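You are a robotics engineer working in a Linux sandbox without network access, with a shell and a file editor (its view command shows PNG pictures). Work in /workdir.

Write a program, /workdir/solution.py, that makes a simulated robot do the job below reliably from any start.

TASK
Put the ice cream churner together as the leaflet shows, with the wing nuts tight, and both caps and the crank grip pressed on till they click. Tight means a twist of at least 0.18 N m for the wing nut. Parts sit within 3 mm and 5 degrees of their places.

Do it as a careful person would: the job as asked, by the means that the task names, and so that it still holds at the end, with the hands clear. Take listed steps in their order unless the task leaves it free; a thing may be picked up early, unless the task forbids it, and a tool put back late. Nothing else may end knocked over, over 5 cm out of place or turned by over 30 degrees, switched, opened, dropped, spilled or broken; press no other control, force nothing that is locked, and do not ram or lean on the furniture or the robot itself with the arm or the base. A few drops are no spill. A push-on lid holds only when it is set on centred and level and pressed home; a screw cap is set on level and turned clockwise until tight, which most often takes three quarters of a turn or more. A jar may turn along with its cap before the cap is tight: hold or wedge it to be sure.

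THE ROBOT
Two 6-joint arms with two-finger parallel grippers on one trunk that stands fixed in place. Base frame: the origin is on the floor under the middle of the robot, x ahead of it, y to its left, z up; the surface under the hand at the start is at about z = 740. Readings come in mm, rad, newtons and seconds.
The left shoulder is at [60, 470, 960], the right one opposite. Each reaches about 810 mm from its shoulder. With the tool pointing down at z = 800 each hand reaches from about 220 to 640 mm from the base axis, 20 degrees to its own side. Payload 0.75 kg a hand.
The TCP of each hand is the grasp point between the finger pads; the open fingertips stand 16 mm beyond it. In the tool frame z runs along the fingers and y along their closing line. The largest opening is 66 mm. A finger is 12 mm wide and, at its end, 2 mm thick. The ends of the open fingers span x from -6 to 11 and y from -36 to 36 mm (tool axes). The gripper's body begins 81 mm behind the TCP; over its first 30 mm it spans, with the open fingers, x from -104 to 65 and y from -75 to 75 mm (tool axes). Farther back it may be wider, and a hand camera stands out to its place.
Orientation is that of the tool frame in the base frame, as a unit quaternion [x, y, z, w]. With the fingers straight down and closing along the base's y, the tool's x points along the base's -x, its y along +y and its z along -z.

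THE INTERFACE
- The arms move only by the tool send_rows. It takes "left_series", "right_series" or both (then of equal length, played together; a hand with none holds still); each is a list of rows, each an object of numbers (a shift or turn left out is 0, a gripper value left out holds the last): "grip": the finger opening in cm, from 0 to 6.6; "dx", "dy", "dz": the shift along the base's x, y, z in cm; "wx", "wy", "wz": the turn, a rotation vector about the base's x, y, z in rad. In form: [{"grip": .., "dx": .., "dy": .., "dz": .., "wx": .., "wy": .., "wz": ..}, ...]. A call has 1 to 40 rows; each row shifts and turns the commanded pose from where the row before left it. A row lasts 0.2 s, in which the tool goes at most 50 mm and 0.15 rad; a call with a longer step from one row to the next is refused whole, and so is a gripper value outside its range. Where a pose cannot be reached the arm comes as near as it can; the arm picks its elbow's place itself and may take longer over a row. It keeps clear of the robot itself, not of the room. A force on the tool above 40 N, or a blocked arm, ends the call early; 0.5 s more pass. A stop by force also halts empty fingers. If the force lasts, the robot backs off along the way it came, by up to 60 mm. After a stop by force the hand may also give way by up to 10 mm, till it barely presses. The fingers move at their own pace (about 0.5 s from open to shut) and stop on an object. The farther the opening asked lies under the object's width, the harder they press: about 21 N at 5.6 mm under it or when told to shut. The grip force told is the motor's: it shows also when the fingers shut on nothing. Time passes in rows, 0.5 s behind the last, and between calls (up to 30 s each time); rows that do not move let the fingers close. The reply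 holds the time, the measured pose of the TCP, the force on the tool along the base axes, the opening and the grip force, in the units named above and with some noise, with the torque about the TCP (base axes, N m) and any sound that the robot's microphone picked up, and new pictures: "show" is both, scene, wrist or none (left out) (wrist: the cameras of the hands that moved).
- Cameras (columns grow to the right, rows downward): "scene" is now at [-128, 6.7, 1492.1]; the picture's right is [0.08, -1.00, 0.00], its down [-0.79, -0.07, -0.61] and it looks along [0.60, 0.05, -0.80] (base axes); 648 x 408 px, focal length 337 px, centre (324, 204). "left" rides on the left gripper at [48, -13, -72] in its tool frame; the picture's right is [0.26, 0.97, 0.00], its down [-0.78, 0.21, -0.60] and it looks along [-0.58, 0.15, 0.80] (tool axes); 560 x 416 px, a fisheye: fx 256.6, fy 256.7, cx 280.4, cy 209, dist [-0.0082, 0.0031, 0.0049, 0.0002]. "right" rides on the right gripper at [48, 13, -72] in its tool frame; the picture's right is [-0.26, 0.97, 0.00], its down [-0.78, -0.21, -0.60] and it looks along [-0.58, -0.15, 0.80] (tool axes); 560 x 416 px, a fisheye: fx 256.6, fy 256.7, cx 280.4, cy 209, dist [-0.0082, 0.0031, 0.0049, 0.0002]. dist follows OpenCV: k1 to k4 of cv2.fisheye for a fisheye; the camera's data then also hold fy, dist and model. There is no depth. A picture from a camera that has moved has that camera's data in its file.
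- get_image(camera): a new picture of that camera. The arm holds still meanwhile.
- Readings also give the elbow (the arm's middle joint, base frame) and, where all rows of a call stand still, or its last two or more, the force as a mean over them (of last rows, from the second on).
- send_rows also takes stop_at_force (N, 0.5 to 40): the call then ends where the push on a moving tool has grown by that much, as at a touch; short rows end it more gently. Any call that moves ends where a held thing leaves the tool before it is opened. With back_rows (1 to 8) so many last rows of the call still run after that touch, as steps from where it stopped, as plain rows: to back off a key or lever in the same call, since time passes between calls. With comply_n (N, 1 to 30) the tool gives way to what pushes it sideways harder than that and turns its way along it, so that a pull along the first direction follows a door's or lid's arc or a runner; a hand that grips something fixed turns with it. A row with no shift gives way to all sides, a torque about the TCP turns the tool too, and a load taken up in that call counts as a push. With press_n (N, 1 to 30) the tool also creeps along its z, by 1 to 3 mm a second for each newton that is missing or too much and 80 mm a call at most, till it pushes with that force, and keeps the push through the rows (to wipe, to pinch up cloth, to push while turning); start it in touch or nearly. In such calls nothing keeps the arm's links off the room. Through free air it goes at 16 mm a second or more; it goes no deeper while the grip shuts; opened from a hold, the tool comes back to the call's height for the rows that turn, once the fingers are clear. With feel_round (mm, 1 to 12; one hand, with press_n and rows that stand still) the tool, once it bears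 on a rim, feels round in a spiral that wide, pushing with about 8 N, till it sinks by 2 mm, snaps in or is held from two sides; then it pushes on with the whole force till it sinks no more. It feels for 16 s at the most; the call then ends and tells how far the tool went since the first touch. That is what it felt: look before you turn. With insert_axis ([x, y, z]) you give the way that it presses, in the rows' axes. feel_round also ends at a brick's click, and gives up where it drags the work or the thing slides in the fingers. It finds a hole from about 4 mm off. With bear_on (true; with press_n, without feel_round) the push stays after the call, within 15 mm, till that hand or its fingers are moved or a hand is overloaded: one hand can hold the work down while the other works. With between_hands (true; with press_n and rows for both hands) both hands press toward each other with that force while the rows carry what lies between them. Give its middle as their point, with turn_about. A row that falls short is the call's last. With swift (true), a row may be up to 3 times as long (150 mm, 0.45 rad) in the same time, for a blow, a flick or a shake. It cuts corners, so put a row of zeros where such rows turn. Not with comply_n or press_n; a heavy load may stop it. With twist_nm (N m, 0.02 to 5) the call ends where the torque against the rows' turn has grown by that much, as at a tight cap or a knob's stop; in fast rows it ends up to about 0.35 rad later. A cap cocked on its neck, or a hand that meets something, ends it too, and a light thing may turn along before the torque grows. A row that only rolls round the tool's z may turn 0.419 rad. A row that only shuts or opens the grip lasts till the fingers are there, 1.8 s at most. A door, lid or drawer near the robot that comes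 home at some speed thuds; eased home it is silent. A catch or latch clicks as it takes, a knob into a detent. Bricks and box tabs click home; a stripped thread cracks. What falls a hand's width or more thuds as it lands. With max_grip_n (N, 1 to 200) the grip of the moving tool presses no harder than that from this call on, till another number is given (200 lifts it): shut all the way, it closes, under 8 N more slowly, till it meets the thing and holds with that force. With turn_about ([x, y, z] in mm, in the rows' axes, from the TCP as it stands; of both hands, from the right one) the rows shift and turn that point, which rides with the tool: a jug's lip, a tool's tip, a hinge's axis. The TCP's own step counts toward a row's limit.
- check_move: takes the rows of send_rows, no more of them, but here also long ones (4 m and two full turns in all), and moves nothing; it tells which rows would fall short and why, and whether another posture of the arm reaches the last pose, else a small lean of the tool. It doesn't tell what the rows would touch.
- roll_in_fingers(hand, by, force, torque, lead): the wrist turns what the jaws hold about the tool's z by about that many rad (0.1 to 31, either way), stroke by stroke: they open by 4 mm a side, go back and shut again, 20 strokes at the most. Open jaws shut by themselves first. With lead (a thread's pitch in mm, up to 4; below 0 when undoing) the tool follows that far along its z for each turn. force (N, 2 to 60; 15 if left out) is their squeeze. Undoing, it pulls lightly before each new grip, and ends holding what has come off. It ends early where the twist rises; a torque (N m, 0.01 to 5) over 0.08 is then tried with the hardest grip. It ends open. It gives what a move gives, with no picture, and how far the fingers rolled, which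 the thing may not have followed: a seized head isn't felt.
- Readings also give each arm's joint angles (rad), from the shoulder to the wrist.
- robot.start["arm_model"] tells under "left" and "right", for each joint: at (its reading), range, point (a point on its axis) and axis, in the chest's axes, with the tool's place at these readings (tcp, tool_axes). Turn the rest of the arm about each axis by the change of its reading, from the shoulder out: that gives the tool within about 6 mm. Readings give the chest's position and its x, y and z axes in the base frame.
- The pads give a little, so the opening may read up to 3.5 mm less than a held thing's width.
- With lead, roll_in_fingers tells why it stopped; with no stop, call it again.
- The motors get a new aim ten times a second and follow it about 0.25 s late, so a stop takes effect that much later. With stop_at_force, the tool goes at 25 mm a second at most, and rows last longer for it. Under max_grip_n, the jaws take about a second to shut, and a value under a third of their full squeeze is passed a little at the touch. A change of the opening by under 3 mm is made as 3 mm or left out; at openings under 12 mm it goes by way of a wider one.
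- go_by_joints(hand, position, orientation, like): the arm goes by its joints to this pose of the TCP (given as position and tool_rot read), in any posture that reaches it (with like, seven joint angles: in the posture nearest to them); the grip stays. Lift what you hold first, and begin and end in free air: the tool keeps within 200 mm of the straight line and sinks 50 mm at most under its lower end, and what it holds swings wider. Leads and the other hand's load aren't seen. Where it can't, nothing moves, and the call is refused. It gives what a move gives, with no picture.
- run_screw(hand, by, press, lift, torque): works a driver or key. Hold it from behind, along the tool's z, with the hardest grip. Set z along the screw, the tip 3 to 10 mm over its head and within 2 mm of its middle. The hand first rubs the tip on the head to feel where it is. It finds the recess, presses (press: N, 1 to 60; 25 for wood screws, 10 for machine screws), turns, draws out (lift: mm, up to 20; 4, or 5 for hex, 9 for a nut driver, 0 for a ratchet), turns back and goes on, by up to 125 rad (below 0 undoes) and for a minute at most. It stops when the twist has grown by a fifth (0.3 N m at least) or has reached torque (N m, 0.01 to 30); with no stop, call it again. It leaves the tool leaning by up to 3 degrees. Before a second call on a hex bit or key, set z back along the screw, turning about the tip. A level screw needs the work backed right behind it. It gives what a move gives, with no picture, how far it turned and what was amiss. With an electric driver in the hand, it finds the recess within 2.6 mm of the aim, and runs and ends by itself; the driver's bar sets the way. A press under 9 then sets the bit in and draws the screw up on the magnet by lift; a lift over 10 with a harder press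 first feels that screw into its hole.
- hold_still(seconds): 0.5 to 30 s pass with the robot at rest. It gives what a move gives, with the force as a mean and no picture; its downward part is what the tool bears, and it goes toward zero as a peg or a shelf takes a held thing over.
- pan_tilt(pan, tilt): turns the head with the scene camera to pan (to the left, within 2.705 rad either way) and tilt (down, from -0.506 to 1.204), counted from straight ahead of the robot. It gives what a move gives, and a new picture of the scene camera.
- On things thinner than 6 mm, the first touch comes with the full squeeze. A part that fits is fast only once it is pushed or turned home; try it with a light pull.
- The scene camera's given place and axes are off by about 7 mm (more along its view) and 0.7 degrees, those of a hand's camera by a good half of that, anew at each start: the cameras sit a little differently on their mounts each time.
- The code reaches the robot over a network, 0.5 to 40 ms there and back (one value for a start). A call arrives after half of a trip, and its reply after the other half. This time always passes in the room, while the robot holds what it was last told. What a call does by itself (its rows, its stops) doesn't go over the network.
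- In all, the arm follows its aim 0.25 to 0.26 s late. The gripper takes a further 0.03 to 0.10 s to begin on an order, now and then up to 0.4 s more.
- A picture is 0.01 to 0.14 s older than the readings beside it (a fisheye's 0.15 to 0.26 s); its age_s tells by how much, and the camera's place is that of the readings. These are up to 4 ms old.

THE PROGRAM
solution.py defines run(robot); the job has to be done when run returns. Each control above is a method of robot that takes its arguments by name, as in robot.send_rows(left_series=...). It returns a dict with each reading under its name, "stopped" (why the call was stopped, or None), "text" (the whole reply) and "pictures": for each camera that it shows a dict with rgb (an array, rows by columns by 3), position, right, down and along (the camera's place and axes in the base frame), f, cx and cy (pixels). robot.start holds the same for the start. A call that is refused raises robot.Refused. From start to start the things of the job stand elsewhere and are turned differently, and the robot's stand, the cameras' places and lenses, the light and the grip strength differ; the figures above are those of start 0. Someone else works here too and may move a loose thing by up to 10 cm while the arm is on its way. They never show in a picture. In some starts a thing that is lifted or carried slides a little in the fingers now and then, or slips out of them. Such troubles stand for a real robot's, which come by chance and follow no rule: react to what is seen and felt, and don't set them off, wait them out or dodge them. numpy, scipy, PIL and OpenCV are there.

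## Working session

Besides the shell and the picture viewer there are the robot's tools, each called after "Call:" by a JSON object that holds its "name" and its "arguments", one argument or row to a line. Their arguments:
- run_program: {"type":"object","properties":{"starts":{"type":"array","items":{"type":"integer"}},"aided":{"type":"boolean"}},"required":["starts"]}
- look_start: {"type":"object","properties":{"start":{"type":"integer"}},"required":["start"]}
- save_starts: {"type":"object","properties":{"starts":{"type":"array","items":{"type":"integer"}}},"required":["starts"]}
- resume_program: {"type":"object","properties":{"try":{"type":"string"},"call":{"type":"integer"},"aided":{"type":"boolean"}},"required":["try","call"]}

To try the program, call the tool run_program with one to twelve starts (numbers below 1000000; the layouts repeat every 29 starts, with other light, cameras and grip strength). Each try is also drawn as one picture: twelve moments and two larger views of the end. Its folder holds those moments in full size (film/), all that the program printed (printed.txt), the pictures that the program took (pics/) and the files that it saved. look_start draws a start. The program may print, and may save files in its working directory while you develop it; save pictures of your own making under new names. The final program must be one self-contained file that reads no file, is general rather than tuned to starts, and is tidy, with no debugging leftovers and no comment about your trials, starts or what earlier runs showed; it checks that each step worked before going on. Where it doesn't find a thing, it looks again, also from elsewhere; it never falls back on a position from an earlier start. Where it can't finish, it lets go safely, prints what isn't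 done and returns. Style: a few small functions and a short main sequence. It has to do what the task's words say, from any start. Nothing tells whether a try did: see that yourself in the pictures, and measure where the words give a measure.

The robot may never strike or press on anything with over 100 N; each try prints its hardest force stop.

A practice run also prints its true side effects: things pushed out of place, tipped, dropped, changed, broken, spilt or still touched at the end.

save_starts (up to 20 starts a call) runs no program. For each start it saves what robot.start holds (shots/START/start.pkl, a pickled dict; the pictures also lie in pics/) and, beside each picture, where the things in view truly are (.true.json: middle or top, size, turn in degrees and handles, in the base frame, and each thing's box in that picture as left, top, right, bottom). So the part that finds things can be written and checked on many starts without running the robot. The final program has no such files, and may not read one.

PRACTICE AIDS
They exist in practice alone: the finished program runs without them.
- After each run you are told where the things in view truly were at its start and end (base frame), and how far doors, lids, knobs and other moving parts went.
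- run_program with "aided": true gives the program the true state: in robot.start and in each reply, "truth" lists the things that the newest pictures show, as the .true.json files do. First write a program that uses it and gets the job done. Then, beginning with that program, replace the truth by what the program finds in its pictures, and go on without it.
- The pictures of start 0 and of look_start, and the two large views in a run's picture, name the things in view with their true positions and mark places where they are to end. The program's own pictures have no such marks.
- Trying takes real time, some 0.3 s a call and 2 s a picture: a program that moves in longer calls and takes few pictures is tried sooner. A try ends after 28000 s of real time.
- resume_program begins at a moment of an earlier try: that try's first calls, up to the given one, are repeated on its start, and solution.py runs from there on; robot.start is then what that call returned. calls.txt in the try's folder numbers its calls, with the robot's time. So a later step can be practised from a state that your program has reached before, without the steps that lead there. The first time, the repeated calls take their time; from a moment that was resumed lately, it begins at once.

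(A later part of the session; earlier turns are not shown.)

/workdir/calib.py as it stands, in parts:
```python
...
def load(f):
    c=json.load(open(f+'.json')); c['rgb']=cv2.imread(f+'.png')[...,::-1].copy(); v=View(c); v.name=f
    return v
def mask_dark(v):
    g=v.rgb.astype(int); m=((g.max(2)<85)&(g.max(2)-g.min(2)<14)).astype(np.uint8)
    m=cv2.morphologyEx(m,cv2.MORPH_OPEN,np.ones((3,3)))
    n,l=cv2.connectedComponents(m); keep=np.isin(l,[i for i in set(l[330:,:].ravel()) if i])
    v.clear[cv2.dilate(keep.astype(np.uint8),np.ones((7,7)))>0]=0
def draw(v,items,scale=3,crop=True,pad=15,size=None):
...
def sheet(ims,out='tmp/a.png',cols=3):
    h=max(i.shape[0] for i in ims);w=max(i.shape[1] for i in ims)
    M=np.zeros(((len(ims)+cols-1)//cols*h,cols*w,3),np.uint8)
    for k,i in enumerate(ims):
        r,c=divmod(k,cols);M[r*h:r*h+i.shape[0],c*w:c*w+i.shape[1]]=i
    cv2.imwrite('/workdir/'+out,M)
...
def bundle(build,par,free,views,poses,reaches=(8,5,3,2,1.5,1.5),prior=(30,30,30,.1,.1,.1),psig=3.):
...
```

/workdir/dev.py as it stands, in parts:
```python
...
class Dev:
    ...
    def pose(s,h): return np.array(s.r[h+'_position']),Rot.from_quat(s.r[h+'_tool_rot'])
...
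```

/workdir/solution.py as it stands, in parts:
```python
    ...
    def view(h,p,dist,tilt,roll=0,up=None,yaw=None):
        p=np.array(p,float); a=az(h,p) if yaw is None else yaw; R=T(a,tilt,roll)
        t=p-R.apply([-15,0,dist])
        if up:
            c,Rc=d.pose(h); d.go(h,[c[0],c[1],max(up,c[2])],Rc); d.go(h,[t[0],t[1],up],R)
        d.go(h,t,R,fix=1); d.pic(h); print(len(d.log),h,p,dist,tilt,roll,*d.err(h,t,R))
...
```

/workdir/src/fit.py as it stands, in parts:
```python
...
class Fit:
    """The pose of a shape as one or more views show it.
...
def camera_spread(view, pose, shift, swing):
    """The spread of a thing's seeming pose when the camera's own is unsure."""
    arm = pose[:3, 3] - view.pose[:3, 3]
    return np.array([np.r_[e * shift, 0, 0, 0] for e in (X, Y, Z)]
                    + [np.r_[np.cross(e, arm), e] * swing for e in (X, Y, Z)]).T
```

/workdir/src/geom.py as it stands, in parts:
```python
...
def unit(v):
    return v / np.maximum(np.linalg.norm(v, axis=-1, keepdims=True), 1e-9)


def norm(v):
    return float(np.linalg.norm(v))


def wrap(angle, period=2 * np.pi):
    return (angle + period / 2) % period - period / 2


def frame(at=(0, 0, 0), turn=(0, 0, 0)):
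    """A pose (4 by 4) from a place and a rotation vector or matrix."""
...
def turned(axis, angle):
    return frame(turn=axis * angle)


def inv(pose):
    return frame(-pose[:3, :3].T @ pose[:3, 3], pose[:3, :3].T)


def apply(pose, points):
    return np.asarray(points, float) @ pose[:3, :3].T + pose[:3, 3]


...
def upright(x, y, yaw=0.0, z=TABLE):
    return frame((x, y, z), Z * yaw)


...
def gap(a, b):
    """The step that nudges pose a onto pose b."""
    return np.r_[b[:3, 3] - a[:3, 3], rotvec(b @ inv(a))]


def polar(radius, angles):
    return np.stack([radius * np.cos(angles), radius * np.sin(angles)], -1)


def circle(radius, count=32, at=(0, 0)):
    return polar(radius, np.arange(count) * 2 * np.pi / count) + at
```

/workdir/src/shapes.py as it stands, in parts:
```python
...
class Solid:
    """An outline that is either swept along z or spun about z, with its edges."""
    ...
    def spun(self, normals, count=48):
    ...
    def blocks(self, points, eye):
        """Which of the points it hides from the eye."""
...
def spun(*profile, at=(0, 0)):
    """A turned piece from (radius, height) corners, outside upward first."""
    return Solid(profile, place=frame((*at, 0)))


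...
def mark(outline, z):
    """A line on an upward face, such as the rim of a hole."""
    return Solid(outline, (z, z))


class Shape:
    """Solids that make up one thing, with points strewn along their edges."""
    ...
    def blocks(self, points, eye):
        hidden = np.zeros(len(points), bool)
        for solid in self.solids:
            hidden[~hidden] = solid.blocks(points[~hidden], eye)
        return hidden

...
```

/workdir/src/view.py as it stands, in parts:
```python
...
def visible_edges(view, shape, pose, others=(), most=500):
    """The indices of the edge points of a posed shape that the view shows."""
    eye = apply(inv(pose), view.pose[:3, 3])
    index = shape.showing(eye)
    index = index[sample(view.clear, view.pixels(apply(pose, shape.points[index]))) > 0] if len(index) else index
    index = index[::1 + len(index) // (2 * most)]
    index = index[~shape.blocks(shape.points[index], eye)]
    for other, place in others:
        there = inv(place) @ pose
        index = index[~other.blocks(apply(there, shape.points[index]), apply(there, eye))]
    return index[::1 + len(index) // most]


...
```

View /workdir/tmp/a.png

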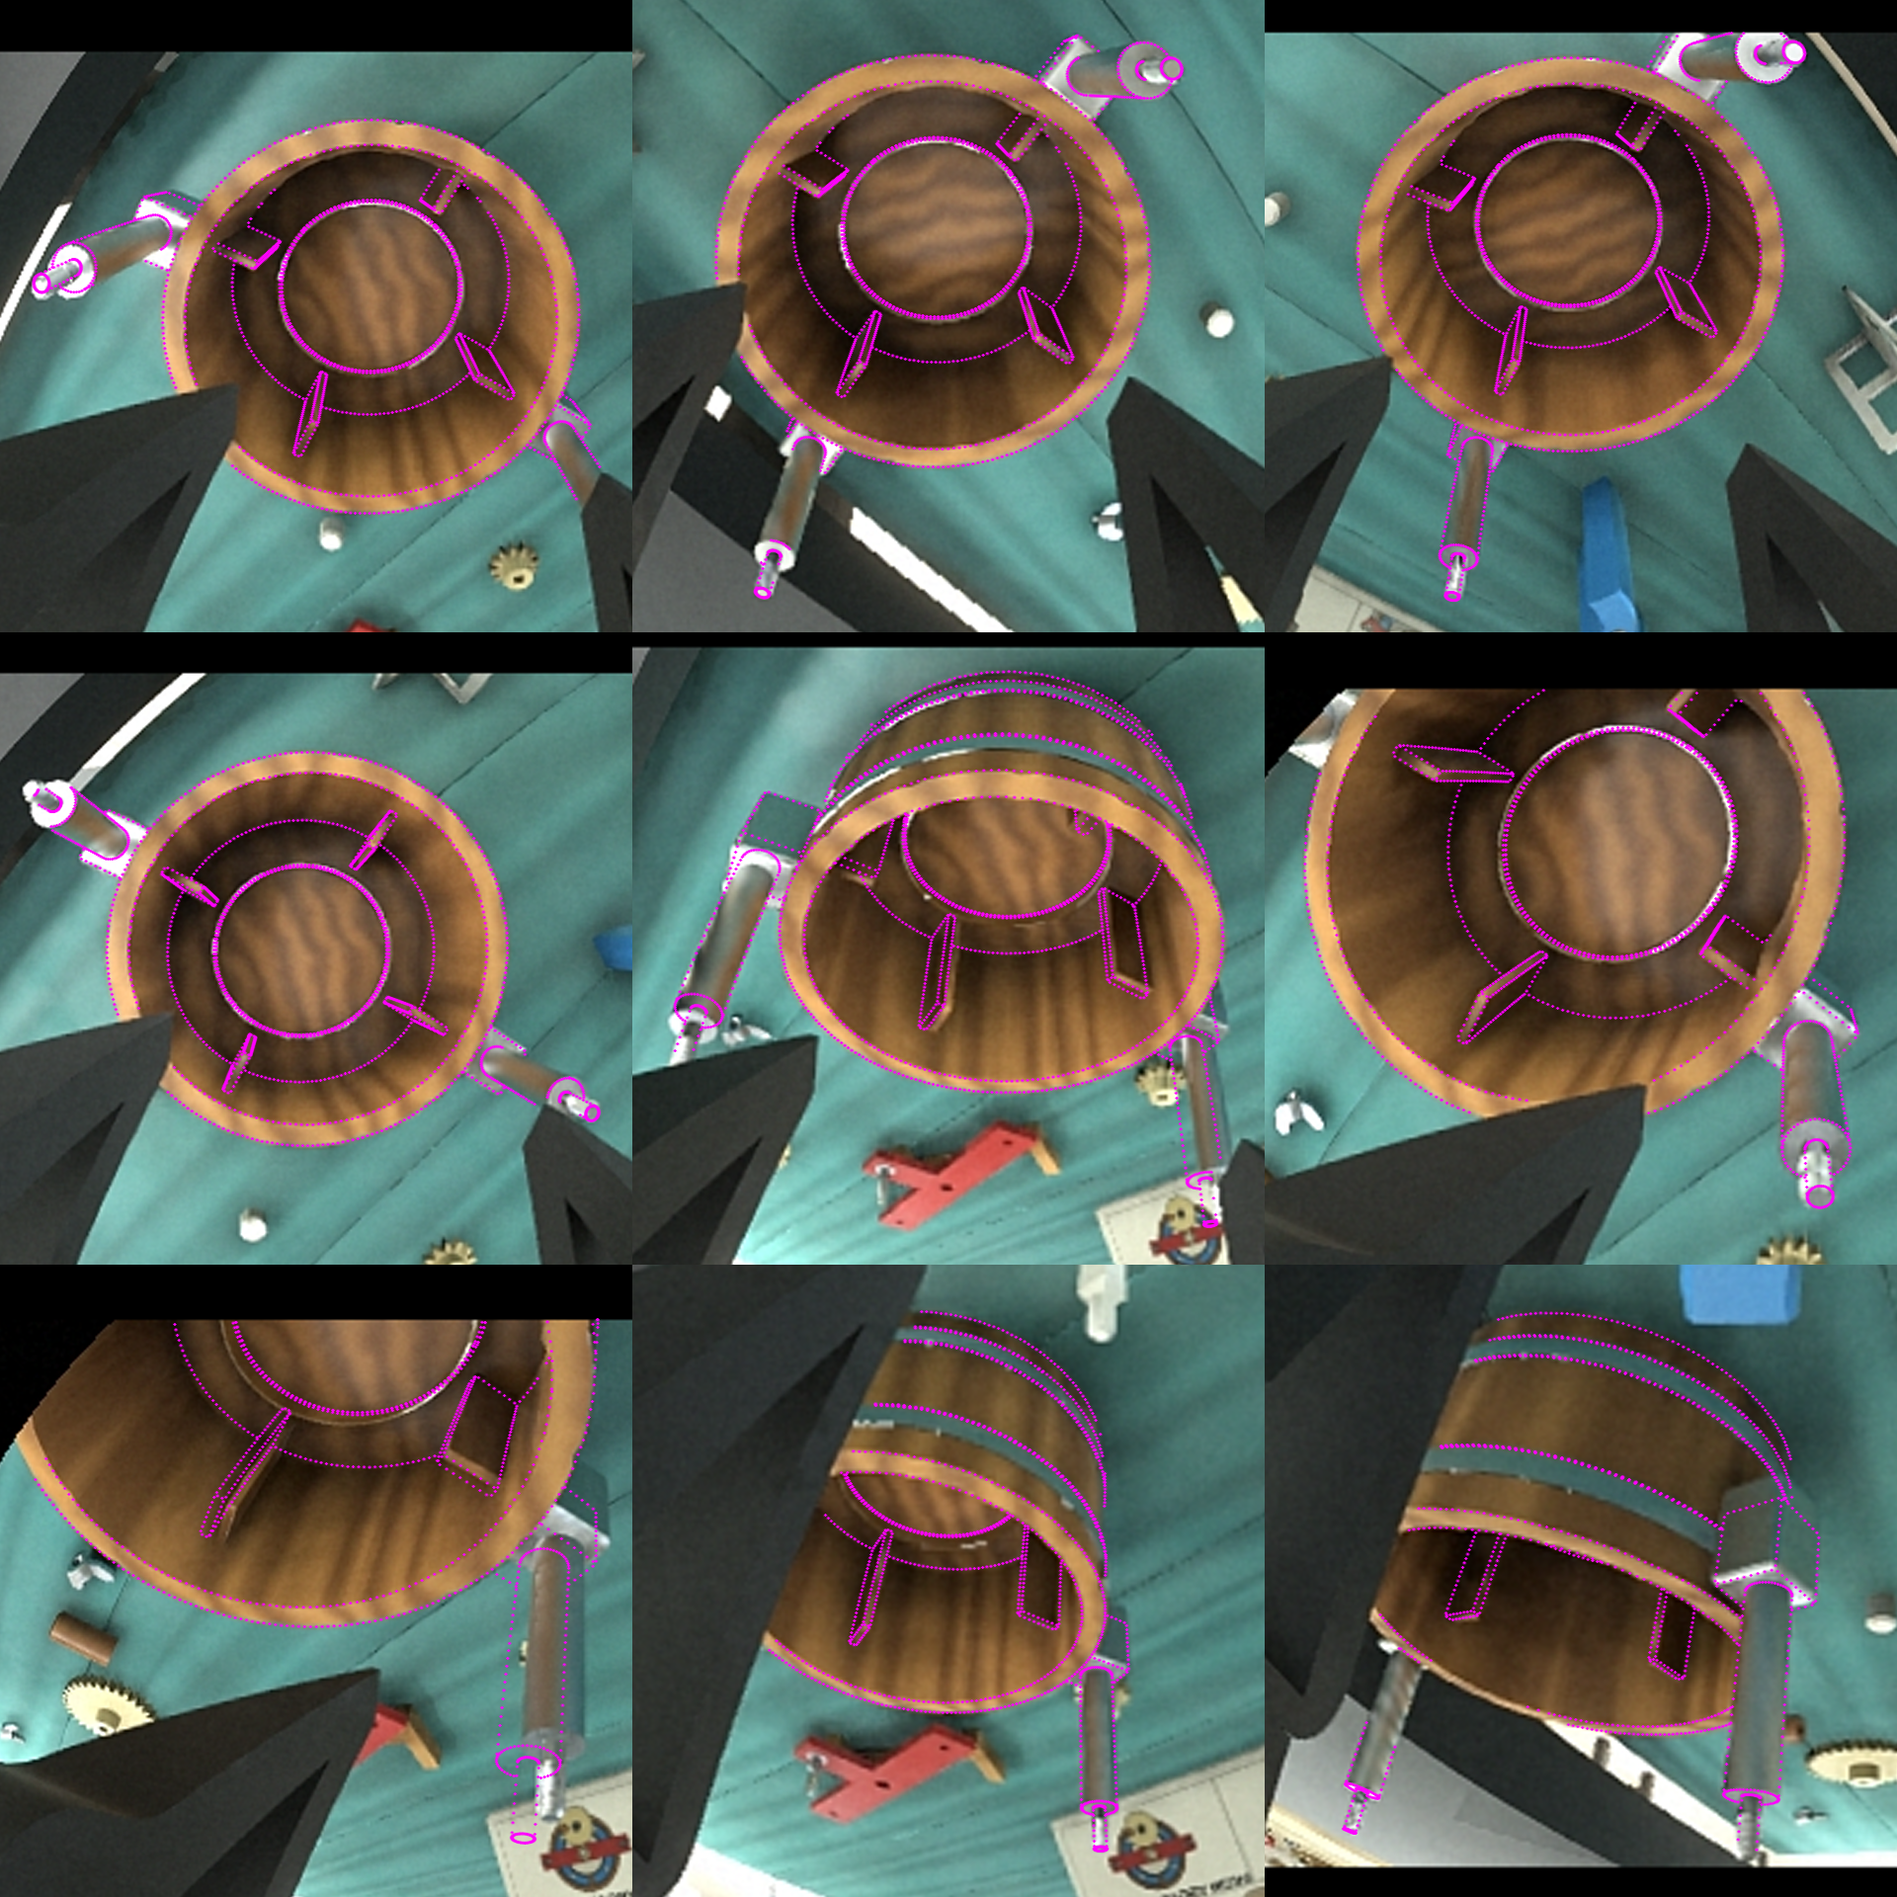

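```bash
cd /workdir; cat >> calib.py <<'E'
import inspect
def defaults(f): return {k:p.default for k,p in inspect.signature(f).parameters.items()}
DEG=np.array([1,1,1,57.3,57.3,57.3])
E
cat > t1.py <<'E'
from calib import *
import time
def tub(Ro=77.5,Ri=69,H=88,F=8,Rr=44.5,rh0=8,pr=7,ph=146,sr=3,L=90,rin=50,rh=66,rt=1.5,bz0=56,bz1=83,bw=11,bo=100,b1=13,b2=22,b3=63,b4=72,bt=.5,rw=1.2):
    S=[spun((0,0),(Ro,0),(Ro,b1),(Ro+bt,b1),(Ro+bt,b2),(Ro,b2),(Ro,b3),(Ro+bt,b3),(Ro+bt,b4),(Ro,b4),(Ro,H),(Ri,H),(Ri,F),(0,F)),spun((Rr-rw,F),(Rr,F),(Rr,F+rh0),(Rr-rw,F+rh0))]
    for k in range(4): S.append(box(rin,Ri,-rt,rt,F,rh,turned(Z,k*np.pi/2)))
    for s in(1,-1): S+=[rod(pr,bz1,ph,(s*L,0)),rod(sr,ph,166,(s*L,0)),box(Ro,bo,-bw,bw,bz0,bz1,turned(Z,(1-s)*np.pi/2))]
    return Shape(*S,spacing=2.5)
if __name__=='__main__':
    N=(118,121,126,129,135,140,144,149,153,158,185)
    V=[load(f'runs/008_start5/pics/{n}_left') for n in N]
    for v in V: mask_dark(v)
    P=upright(325,117,np.radians(-166)); par=defaults(tub)
    for it in range(2):
        S=tub(**par); Ps=[]
        for v in V:
            G=v.pose@frame(turn=v.pose[:3,:3].T@np.radians([-4.5,2.4,5]))@inv(v.pose)@P
            f=Fit(v,S,G,camera_spread(v,G,6,.025)); Ps.append(f.pose)
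        par,Ps=bundle(tub,par,[k for k in par if k not in('bo','bt','Ro','F','rw')],V,Ps,reaches=(4,3,2,1.5,1.5))
    for p,v in zip(Ps,V):
        true=P@inv(p)@v.pose
        print(v.name[-8:],gap(v.pose,true)*DEG)
    pickle.dump((N,[v.pose for v in V],Ps,P),open('tmp/tubfit.pkl','wb'))
    S=tub(**par)
    sheet([draw(v,[(S,p)],size=640) for v,p in list(zip(V,Ps))[4:10]])
E
python3 t1.py
```

```text
med res 0.26624021503829254 {'Ri': 68.87, 'H': 88.72, 'Rr': 44.38, 'rh0': 8.8, 'pr': 6.86, 'ph': 148.0, 'sr': 2.64, 'L': 89.12, 'rin': 50.19, 'rh': 67.96, 'rt': 1.74, 'bz0': 49.09, 'bz1': 84.79, 'bw': 11.09, 'b1': 12.67, 'b2': 22.93, 'b3': 64.1, 'b4': 74.16}
med res 0.2731944223120892 {'Ri': 68.91, 'H': 89.1, 'Rr': 44.35, 'rh0': 8.86, 'pr': 6.85, 'ph': 148.53, 'sr': 2.08, 'L': 88.96, 'rin': 50.2, 'rh': 68.42, 'rt': 1.75, 'bz0': 48.81, 'bz1': 85.47, 'bw': 10.62, 'b1': 12.77, 'b2': 23.07, 'b3': 64.4, 'b4': 74.5}
118_left [ 4.37  2.69 -4.55  4.62 -2.85 -6.71]
121_left [ 5.25 -7.17 -0.9   4.47 -3.26 -6.34]
126_left [-5.26  1.27 -9.9   3.72 -2.72 -6.42]
129_left [-0.39  2.41 -3.33  3.4  -2.03 -5.2 ]
135_left [ 8.38  2.65 -4.44  5.72 -3.67 -7.36]
140_left [ 0.17  1.83 -4.03  5.13 -2.49 -6.59]
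144_left [ 0.98  0.6  -6.34  6.21 -3.35 -7.11]
149_left [ 5.21  4.74  1.1   4.96 -1.86 -7.28]
153_left [ 5.53  6.57 -4.97  6.24 -3.83 -5.88]
158_left [12.73 -5.21  4.    5.3  -1.89 -7.65]
185_left [ 6.98 -2.29  2.55  5.13 -0.88 -6.79]
```

View /workdir/tmp/a.png

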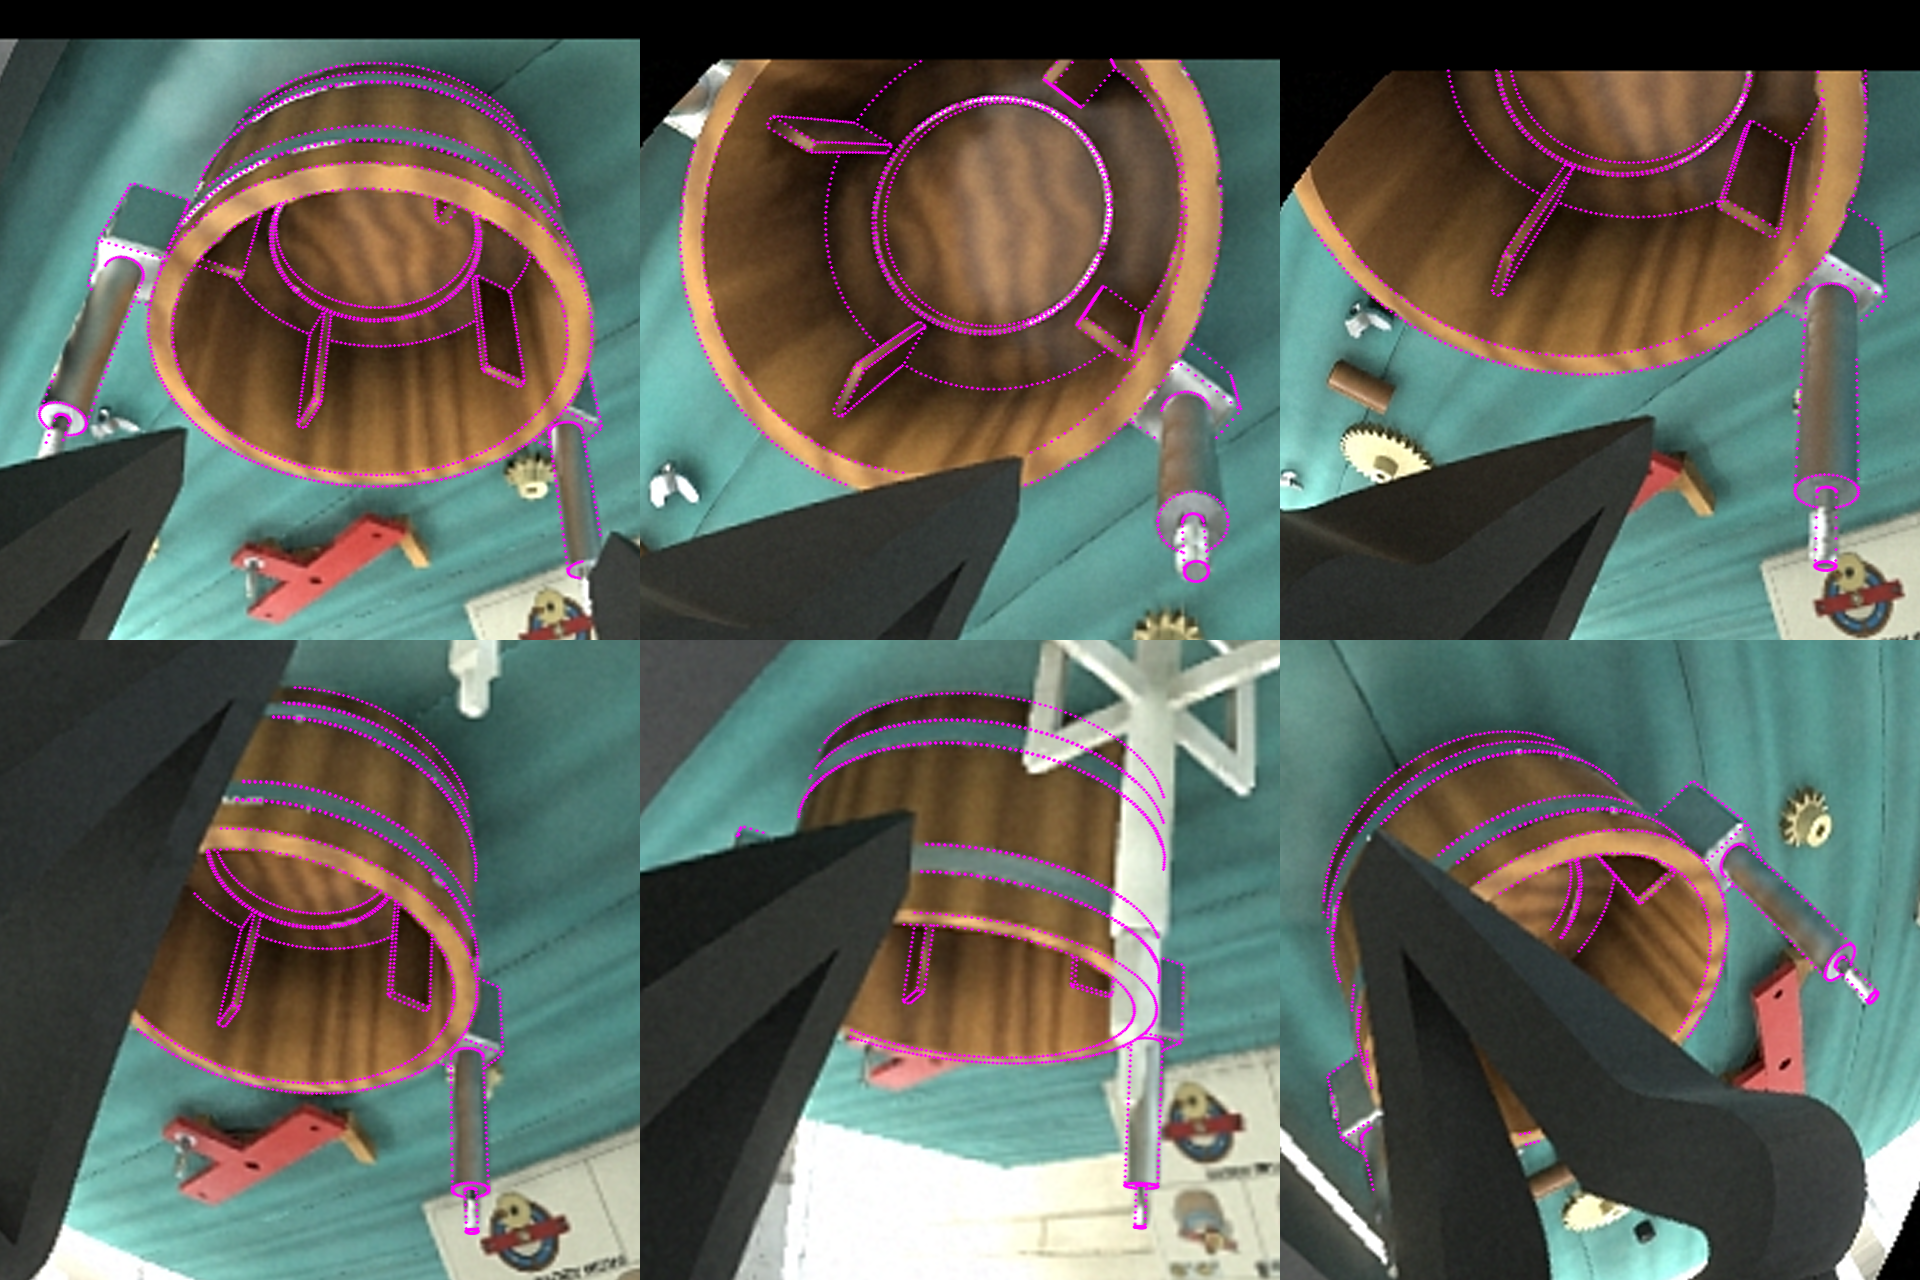

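```bash
cd /workdir; cat > mdl.py <<'E'
from calib import *
def pack(Ri=47,Ro=67,th=38.5,h=97,pr=5.5,px=57):
    a=np.radians(np.linspace(-th,th,13))
    return Shape(Solid(np.r_[polar(Ro,a),polar(Ri,a[::-1])],(0,h)),rod(pr,h,99,(px,0)),spacing=2)
def can(R=42,h=115,w=1.0,F=1.5):
    return Shape(spun((0,0),(R,0),(R,h),(R-w,h),(R-w,F),(0,F)),spacing=2)
def lid(R=44,z0=6,z1=10,hr=12,h=26,r=5.7,sk=40):
    return Shape(spun((r,0),(sk,0),(sk,z0),(R,z0),(R,z1),(hr,z1),(hr,h),(r,h)),spacing=1.5)
def dasher(W=38,t=1.75,bar=7,h=96,mid=48,R=5,z1=141,sq=3.5,z2=160,pr=2.5,ob=7):
    S=[rod(R,0,z1),box(-sq,sq,-sq,sq,z1,z2),rod(pr,z2,172,tip=1)]
    for k in range(4):
        p=turned(Z,k*np.pi/2)
        S+=[box(W-ob,W,-t,t,0,h,p)]+[box(R,W-ob,-t,t,z,z+bar,p) for z in(0,mid-bar/2,h-bar)]
    return Shape(*S,spacing=1.5)
def bridge(L=103,w=15,t=8,aw=14,al=72,ay=54,ar=4,wr=8,wt=1,hr=5.7,er=3.6,ex=88):
    o=[(-L,w),(-L,-w),(-aw,-w),(-aw,-al),(aw,-al),(aw,-w),(L,-w),(L,w)]
    return Shape(Solid(o,(0,t)),rod(ar,t+wt,38,(0,-ay),tip=1),rod(wr,t,t+wt,(0,-ay)),mark(circle(hr),t),mark(circle(er,at=(ex,0)),t),mark(circle(er,at=(-ex,0)),t),spacing=1.2)
def teeth(N,Rt,Rr,wr,wm,wt,ph):
    Rm=(Rt+Rr)/2; o=[]
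    for k in range(N):
        a=2*np.pi*k/N+np.radians(ph)
        for r,w in((Rr,-wr),(Rm,-wm),(Rt,-wt),(Rt,wt),(Rm,wm),(Rr,wr)): o.append(polar(r,a+w/r))
    return o
def large(N=33,Rt=42,Rr=36.6,wr=2.3,wm=1.8,wt=.7,ph=0,t=8,hr=11,h=20,r=4.3,px=28,pr=2.5):
    return Shape(Solid(teeth(N,Rt,Rr,wr,wm,wt,ph),(0,t)),rod(hr,t,h),mark(circle(r),h),rod(pr,t,28,(px,0),tip=.8),spacing=1.2)
def small(N=12,Rt=17,Rr=11.5,wr=1.9,wm=1.8,wt=.7,ph=0,t=8,hr=9,sq=3.8):
    return Shape(Solid(teeth(N,Rt,Rr,wr,wm,wt,ph),(0,t)),rod(hr,t,20),mark([(sq,sq),(-sq,sq),(-sq,-sq),(sq,-sq)],20),spacing=.8)
def cap(R=9,h=16,c=1.5): return Shape(rod(R,0,h,tip=c),spacing=.8)
def grip(R=9.5,h=45,c=1.5): return Shape(rod(R,0,h,tip=c),spacing=1)
def nut(r0=7.5,r1=6,h=11,r=3,t=1.5,ax=7,az=1,bx=14,bz=6,cx=17,cz=16.5,dx=14.5,dz=20,ex=10,ez=18.5,fx=5.8,fz=11):
    w=[(ax,az),(bx,bz),(cx,cz),(dx,dz),(ex,ez),(fx,fz)]
    return Shape(spun((r,0),(r0,0),(r1,h),(r,h)),*[Solid(w,(-t,t),turned(Z,a)@turned(X,np.pi/2)) for a in(0,np.pi)],spacing=.7)
E
cat > t2.py <<'E'
from mdl import *
def views(names):
    V=[load(f'runs/008_start5/pics/{n}') for n in names]
    for v in V: mask_dark(v)
    return V
def first(V,S,P,err=(0,0,0),sw=.04,yaws=(0,)):
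    out=[]
    for v in V:
        fs=[]
        for y in yaws:
            G=v.pose@frame(turn=v.pose[:3,:3].T@-np.radians(err))@inv(v.pose)@P@turned(Z,y)
            fs.append(Fit(v,S,G,camera_spread(v,G,6,sw)))
        f=max(fs,key=lambda f:f.score); out.append(f.pose); print('  ',v.name[-9:],'%.2f'%f.score,fs.index(f),gap(v.pose,P@inv(f.pose)@v.pose)*DEG)
    return out
EL=(5,-2.7,-6.7)
def go(fn,names,P,fixed=(),err=EL,show=3,over={},sw=.02,reaches=(4,3,2,1.5,1.5),**kw):
    print(fn.__name__); V=views(names); par={**defaults(fn),**over}; Ps=first(V,fn(**par),P,err,sw,**kw)
    par,Ps=bundle(fn,par,[k for k in par if k not in fixed],V,Ps,reaches=reaches,prior=(10,10,10,.05,.05,.05))
    S=fn(**par); return [draw(v,[(S,p)],size=480,pad=8) for v,p in list(zip(V,Ps))[:show]]
if __name__=='__main__':
    I=[]
    I+=go(pack,['182_left','185_left','189_left','144_left','140_left'],upright(467,275,np.radians(129))@frame((-52,0,0)),show=4)
    I+=go(can,['164_left','168_left','149_left','153_left'],upright(395,439),fixed=('R','h'),show=2)
    I+=go(lid,['173_left','176_left','168_left','149_left'],upright(240,470),fixed=('R','sk'),show=2)
    I+=go(dasher,['149_left','153_left','158_left','121_left','126_left'],upright(246,289,np.radians(177)),fixed=('W',),show=4)
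    sheet(I,cols=4)
E
python3 t2.py
```

```text
pack
   /182_left 0.63 0 [ 2.8   2.26 -2.63  5.11  0.15 -7.  ]
   /185_left 0.63 0 [ 8.23 -5.92  0.24  5.5  -0.68 -7.41]
   /189_left 0.63 0 [ 5.97 -0.34  0.88  7.22  1.12 -8.82]
   /144_left 0.63 0 [ 7.61  2.82 -3.58  5.37 -1.76 -6.67]
   /140_left 0.60 0 [ 4.32  3.74 -3.76  4.83 -1.77 -5.81]
med res 0.18064532648464168 {'Ri': 46.04, 'Ro': 67.04, 'th': 39.55, 'h': 95.73, 'pr': 4.97, 'px': 56.29}
can
   /164_left 0.70 0 [-6.29  2.96 -6.01  5.11 -1.32 -6.69]
   /168_left 0.55 0 [-9.21  1.6  -0.69  3.89 -1.27 -7.07]
   /149_left 0.67 0 [ 3.78  2.31 -1.21  4.59 -2.29 -6.7 ]
   /153_left 0.67 0 [ 5.13  6.12 -4.06  5.9  -3.75 -5.87]
med res 0.14806791741469205 {'w': 0.04, 'F': -0.21}
lid
   /173_left 0.65 0 [-2.05  4.49 -1.64  3.47  0.85 -6.83]
   /176_left 0.71 0 [-6.3   5.77 -0.63  2.45  0.25 -6.76]
   /168_left 0.62 0 [-9.67  1.22  6.52  3.9  -0.31 -6.54]
   /149_left 0.70 0 [ 5.3   7.87 -4.06  4.32 -2.52 -6.92]
med res 0.20769366451797405 {'z0': 5.71, 'z1': 6.0, 'hr': 12.72, 'h': 21.93, 'r': 5.28}
dasher
   /149_left 0.55 0 [ 8.2   5.14  7.68  4.85 -1.29 -6.88]
   /153_left 0.51 0 [ 4.29 10.43 10.11  6.67 -2.89 -5.76]
   /158_left 0.53 0 [ 8.95 -3.24 11.19  5.15 -3.07 -6.78]
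   /121_left 0.46 0 [ 5.68 -5.53  5.28  4.46 -3.06 -6.51]
   /126_left 0.51 0 [-1.94 -3.23  8.9   2.8  -3.04 -5.65]
med res 0.2831395451472021 {'t': 1.48, 'bar': 7.72, 'h': 96.08, 'mid': 49.5, 'R': 5.2, 'z1': 138.3, 'sq': 3.55, 'z2': 159.23, 'pr': 3.52, 'ob': 8.58}
```

View /workdir/tmp/a.png

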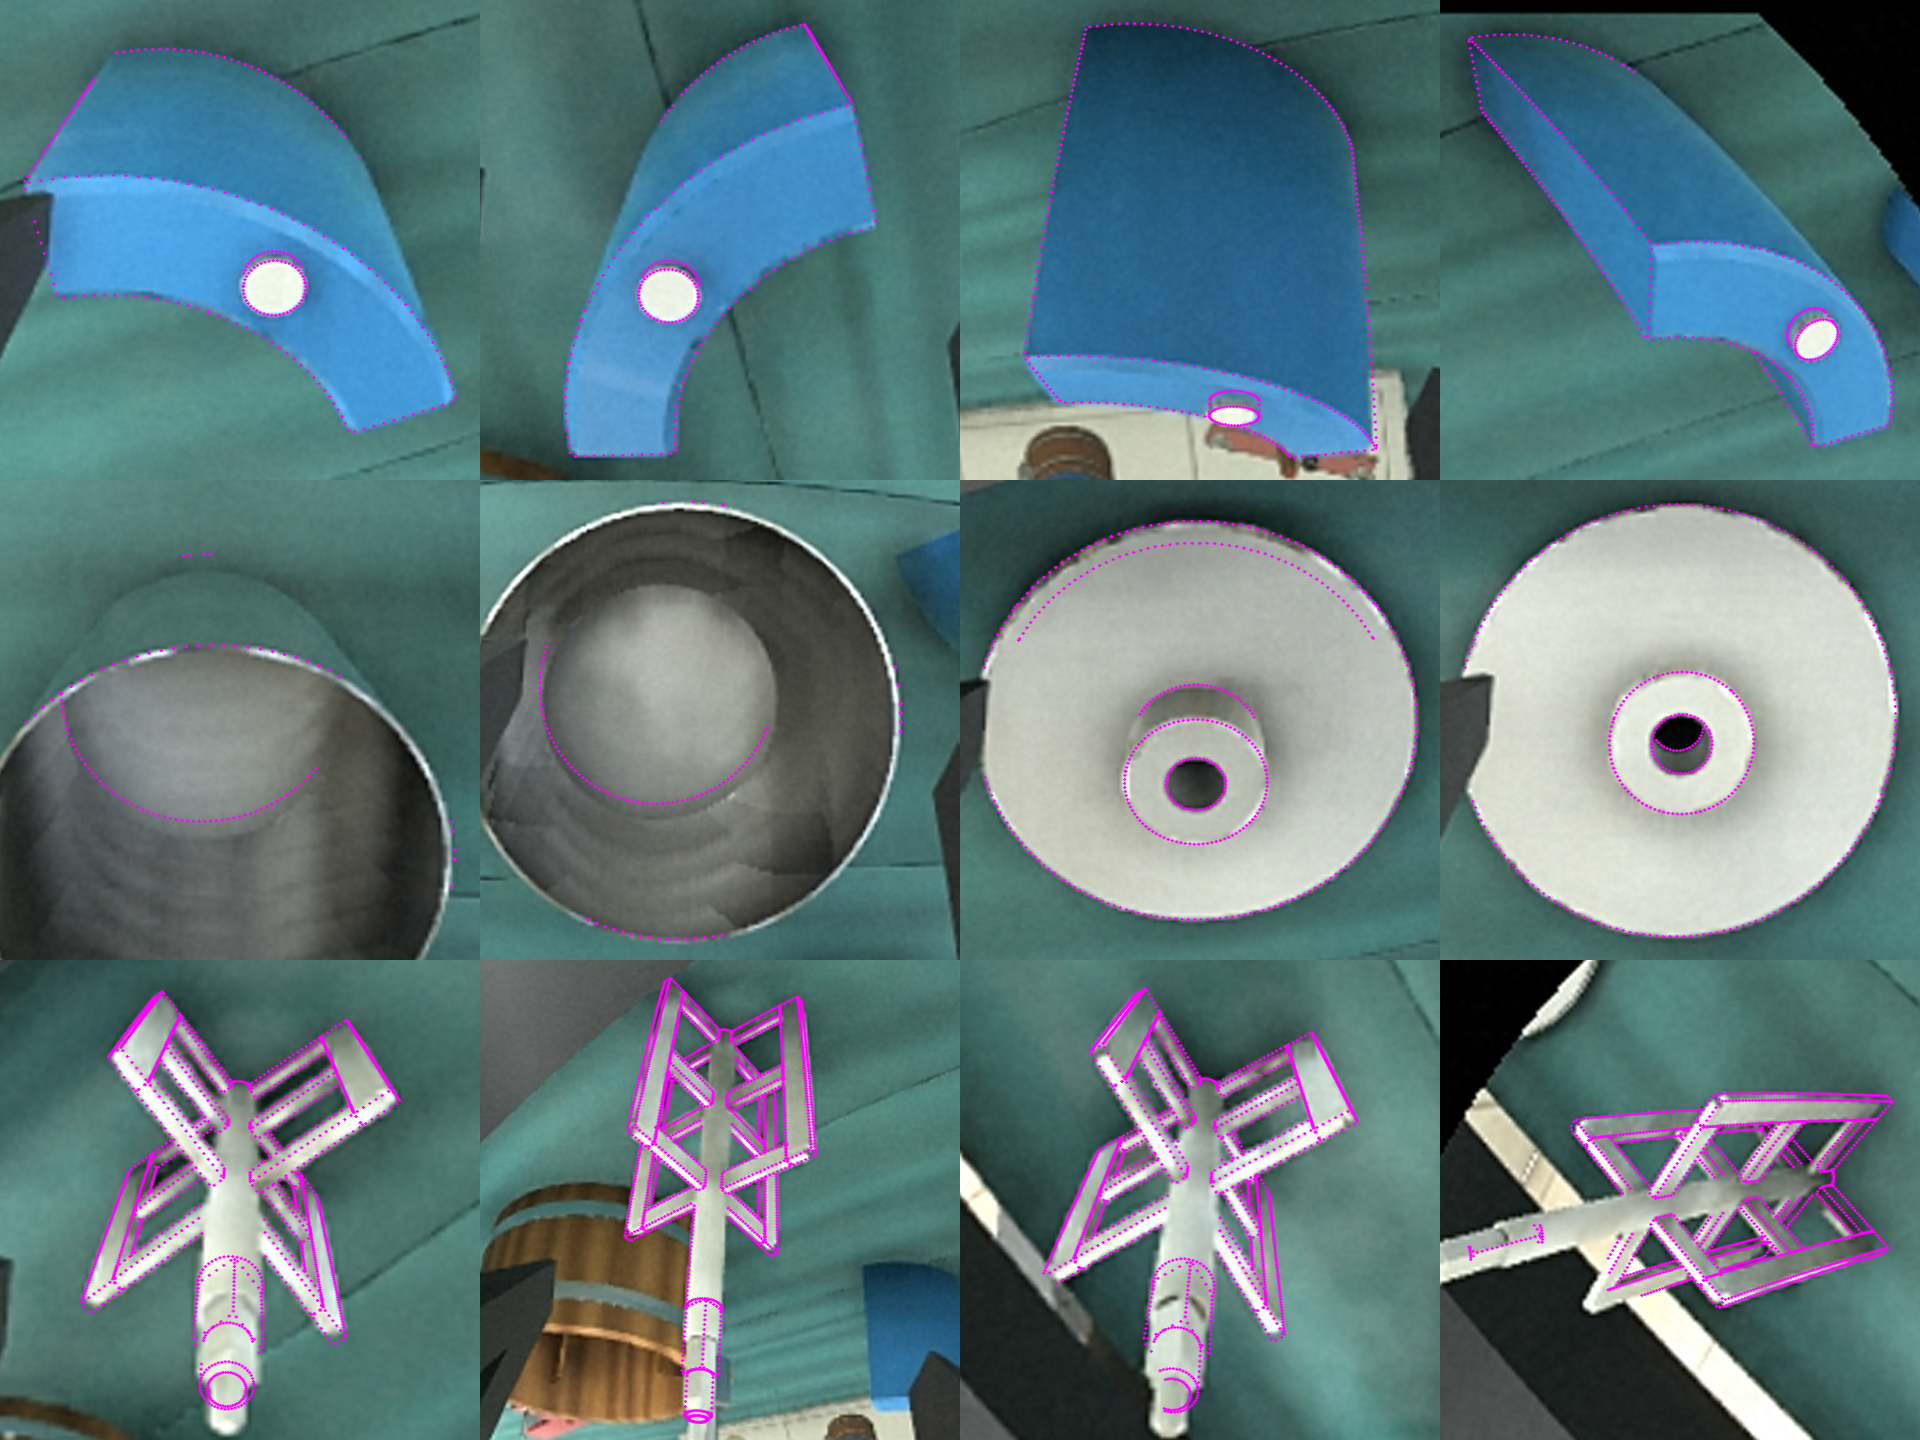

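```bash
cd /workdir; python3 - <<'E'
import re
s=open('src/view.py').read()
s=s.replace("""    index = index[~shape.blocks(shape.points[index], eye)]
    for other, place in others:
        there = inv(place) @ pose
        index = index[~other.blocks(apply(there, shape.points[index]), apply(there, eye))]
""","""    for other, place in [(shape, pose), *others]:
        there = inv(place) @ pose
        lifted = shape.points[index] + 0.45 * unit(shape.faces[index].sum(1))
        index = index[~other.blocks(apply(there, lifted), apply(there, eye))]
""")
open('src/view.py','w').write(s)
E
python3 - <<'E'
import sys; sys.path.insert(0,'/workdir'); sys.path.insert(0,'/workdir/src')
import pickle,numpy as np
from geom import *
from scipy.optimize import least_squares
D=[]
for s in range(29):
    d=pickle.load(open(f'/workdir/shots/{s}/start.pkl','rb'))
    for h in('left','right'):
        m=d['arm_model'][h]; P=np.array(m['point']); q=m['at']
        D.append([np.linalg.norm(P[3]-P[1]),np.linalg.norm(P[5]-P[3]),np.linalg.norm(np.array(m['tcp'])-P[5]),np.arctan2(np.hypot(*(P[3]-P[1])[:2]),P[3][2])*np.sign((P[3]-P[1])[0])-q[1]])
print(np.mean(D,0),np.std(D,0), np.hypot(300,59.55),np.arctan2(59.55,300))
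for h in('left','right'):
    M=[]
    for s in range(29):
        d=pickle.load(open(f'/workdir/shots/{s}/start.pkl','rb')); m=d['arm_model'][h]; p=d['pictures'][h]
        T=frame(d[h+'_position'],Rotation.from_quat(d[h+'_tool_rot']).as_matrix()); C=frame(p['position'],np.array([p['right'],p['down'],p['along']]).T)
        M.append(inv(T)@C)
    print(h,np.mean(M,0).round(4),np.std(M,0).max(0))
    print([ (d['pictures'][h]['f'],d['pictures'][h]['cx']) for d in [pickle.load(open(f'/workdir/shots/{s}/start.pkl','rb')) for s in range(4)]])
E
```

```text
[3.05850043e+02 2.99998644e+02 1.99749042e+02 1.95951057e-01] [0.02723257 0.04117524 0.01922768 0.0001194 ] 305.85323686369577 0.1959528369882137
left [[ 2.56500e-01 -7.75700e-01 -5.76600e-01  4.82583e+01]
 [ 9.66600e-01  2.05700e-01  1.53100e-01 -1.28327e+01]
 [-1.00000e-04 -5.96600e-01  8.02500e-01 -7.19764e+01]
 [ 0.00000e+00  0.00000e+00  0.00000e+00  1.00000e+00]] [0.00122444 0.001112   0.00122904 0.5008261 ]
[(256.6, 280.4), (256.6, 280.4), (256.6, 280.4), (256.6, 280.4)]
right [[-2.56300e-01 -7.75500e-01 -5.76900e-01  4.83167e+01]
 [ 9.66600e-01 -2.05900e-01 -1.52600e-01  1.27627e+01]
 [-4.00000e-04 -5.96800e-01  8.02400e-01 -7.22831e+01]
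 [ 0.00000e+00  0.00000e+00  0.00000e+00  1.00000e+00]] [0.00097165 0.00129716 0.00127337 0.29818517]
[(256.6, 280.4), (256.6, 280.4), (256.6, 280.4), (256.6, 280.4)]
```

```bash
cd /workdir; cat > src/kine.py <<'E'
from geom import *


# ---------------------------------------------------------------- kinematics

SIDES = {"left": 1, "right": -1}
UPPER, FORE, HAND = np.array([59.55, 0, 300]), 300.0, 199.75
LOWEST = np.array([-3.0, -1.78, 0.26, -3.0, -1.78, -3.0])
HIGHEST = np.array([3.0, 1.2, 3.0, 3.0, 2.14, 3.0])


def shoulder(side):
    return np.array([60, 470 * SIDES[side], 960.0])


def links(side, q):
    """The frames of the six joints and of the tool."""
    steps = ((shoulder(side), Z, q[0]), (0 * X, Y, q[1]), (UPPER, Y, q[2] - np.pi / 2), (0 * X, X, q[3]),
             (FORE * X, Y, q[4]), (0 * X, X, q[5]), (HAND * X, Y, np.pi / 2))
    frames = [np.eye(4)]
    for at, axis, angle in steps:
        frames.append(frames[-1] @ frame(at, axis * angle))
    return frames[1:]


def forward(side, q):
    return links(side, q)[-1]


def jacobian(side, q):
    *joints, tool = links(side, q)
    axes = [joint[:3, i] for joint, i in zip(joints, (2, 1, 1, 0, 1, 0))]
    return np.array([np.r_[np.cross(a, tool[:3, 3] - j[:3, 3]), a] for a, j in zip(axes, joints)]).T


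def backward(side, tool):
    """The joint angles for a tool pose, with the forearm rolled by less than a quarter turn."""
    wrist = tool[:3, 3] - HAND * tool[:3, 2] - shoulder(side)
    upper, span = norm(UPPER), norm(wrist)
    crank = np.arctan2(UPPER[0], UPPER[2])
    lift = np.arccos(np.clip((upper ** 2 + span ** 2 - FORE ** 2) / (2 * upper * span), -1, 1))
    fold = np.arccos(np.clip((upper ** 2 + FORE ** 2 - span ** 2) / (2 * upper * FORE), -1, 1))
    q = [np.arctan2(wrist[1], wrist[0]), np.arctan2(norm(wrist[:2]), wrist[2]) - lift - crank, np.pi - fold + crank]
    m = inv(turned(Z, q[0]) @ turned(Y, q[1] + q[2] - np.pi / 2)) @ tool @ turned(Y, -np.pi / 2)
    roll = wrap(np.arctan2(m[1, 0], -m[2, 0]), np.pi)
    m = turned(X, -roll) @ m
    return np.array(q + [roll, np.arctan2(-m[2, 0], m[0, 0]), np.arctan2(-m[1, 2], m[1, 1])])


def tool_pose(at, heading, tilt=0.0, roll=0.0):
    """The tool pointing down, tilted toward the heading, then rolled about its own axis."""
    return frame(at, Z * heading) @ turned(Y, np.pi - tilt) @ turned(Z, roll)


def heading_to(side, point):
    return np.arctan2(point[1] - shoulder(side)[1], point[0] - shoulder(side)[0])
E
cat > dev2.py <<'E'
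import sys; sys.path.insert(0,'/workdir/src')
from kine import *
import pickle
np.set_printoptions(precision=1,suppress=True,linewidth=170)
def reading(r,side):
    q=np.array(r[side+'_joint angles'])[[0,1,3,4,5,6]]*([-1,1,1,-1,1,-1] if side=='left' else 1)
    T=frame(r[side+'_position'],Rotation.from_quat(r[side+'_tool_rot']).as_matrix())
    W=np.array([20,20,20,1700,1700,1700])
    A=np.r_[jacobian(side,q)*W[:,None],np.eye(6)*1500]
    return q+np.linalg.lstsq(A,np.r_[gap(forward(side,q),T)*W,np.zeros(6)],rcond=None)[0]
class A:
    def __init__(s,robot,side,log):
        s.robot,s.side,s.log=robot,side,log; s.r=robot.start; s.q=reading(s.r,side); s.aim=s.q.copy()
    def take(s,r,name):
        s.r=r; s.q=reading(r,s.side)
        if r['stopped'] or 'short' in r['text']: print('  !',r['stopped'],[l for l in r['text'].split('\n') if 'short' in l])
        if r['stopped']: s.aim=s.q.copy()
        s.log.append(dict(kind=name,side=s.side,q=s.q,aim=s.aim,r={k:v for k,v in r.items() if k!='pictures'}))
    def sync(s):
        T=forward(s.side,s.q); s.aim=s.q.copy()
        s.take(s.robot.go_by_joints(hand=s.side,position=list(T[:3,3]),orientation=list(Rotation.from_matrix(T[:3,:3]).as_quat())),'sync')
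    def play(s,qs,grip=None,**kw):
        rows=[]
        for q in qs:
            g=gap(forward(s.side,s.aim),forward(s.side,q)); s.aim=np.array(q)
            rows.append(dict(zip(('dx','dy','dz','wx','wy','wz'),g*[.1,.1,.1,1,1,1])))
            if grip is not None: rows[-1]['grip']=grip/10
        for i in range(0,len(rows),40): s.take(s.robot.send_rows(**{s.side+'_series':rows[i:i+40]},**kw),'rows')
    def glide(s,q,rest=0,**kw):
        n=1
        while True:
            qs=[s.aim+(q-s.aim)*k/n for k in range(n+1)]; T=[forward(s.side,x) for x in qs]
            G=np.array([gap(a,b) for a,b in zip(T,T[1:])])
            if np.linalg.norm(G[:,:3],axis=1).max()<40 and np.linalg.norm(G[:,3:],axis=1).max()<.14 and np.abs(q-s.aim).max()/n<.2: break
            n+=1
        s.play(qs[1:]+[q]*rest,**kw)
    def pic(s,tag=''):
        r=s.robot.get_image(camera=s.side); s.log.append(dict(kind='pic',side=s.side,q=s.q,aim=s.aim,pic=r['pictures'][s.side],tag=tag,opening=s.r[s.side+'_opening'],truth=r.get('truth')))
def ok(side,T):
    q=backward(side,T); return np.all(q>LOWEST) and np.all(q<HIGHEST)
E
cat > solution.py <<'E'
import sys; sys.path.insert(0,'/workdir')
from dev2 import *
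def run(robot):
    log=[]; L,R=A(robot,'left',log),A(robot,'right',log); rng=np.random.default_rng(1)
    def park(a): a.glide(backward(a.side,tool_pose((300,600*SIDES[a.side],1080),.5*SIDES[a.side])))
    for a in (L,R):
        a.sync(); print('sync',(a.q-a.aim)*1e3,a.r['t']); park(a)
    for a in (L,R):
        n=0
        while n<26:
            tgt=np.array([rng.uniform(280,480),rng.uniform(50,420) if a is L else rng.uniform(-200,120),780])
            tilt=rng.uniform(-.2,.75); hd=heading_to(a.side,tgt)+rng.uniform(-1,1)*(1.0 if tilt<.4 else .4); roll=rng.uniform(-2.4,2.4)
            T=tool_pose(tgt,hd,tilt,roll)@frame((15,0,-rng.uniform(170,330)))
            if not ok(a.side,T) or T[2,3]<965 or T[0,3]<230 or abs(backward(a.side,T)[4])<.3: continue
            a.glide(backward(a.side,T),rest=2); n+=1; a.pic('tour'); print(a.side,n,(a.q-a.aim)*1e3)
        a.glide(backward(a.side,tool_pose((560,380*SIDES[a.side],1000),0,.0)))
        for g in (66,50,35,20,8,0):
            a.play([a.aim]*5,grip=g); a.pic('finger')
        a.play([a.aim]*3,grip=66)
        park(a)
    pickle.dump(log,open('log.pkl','wb'))
E
```

```text
(no output)
```

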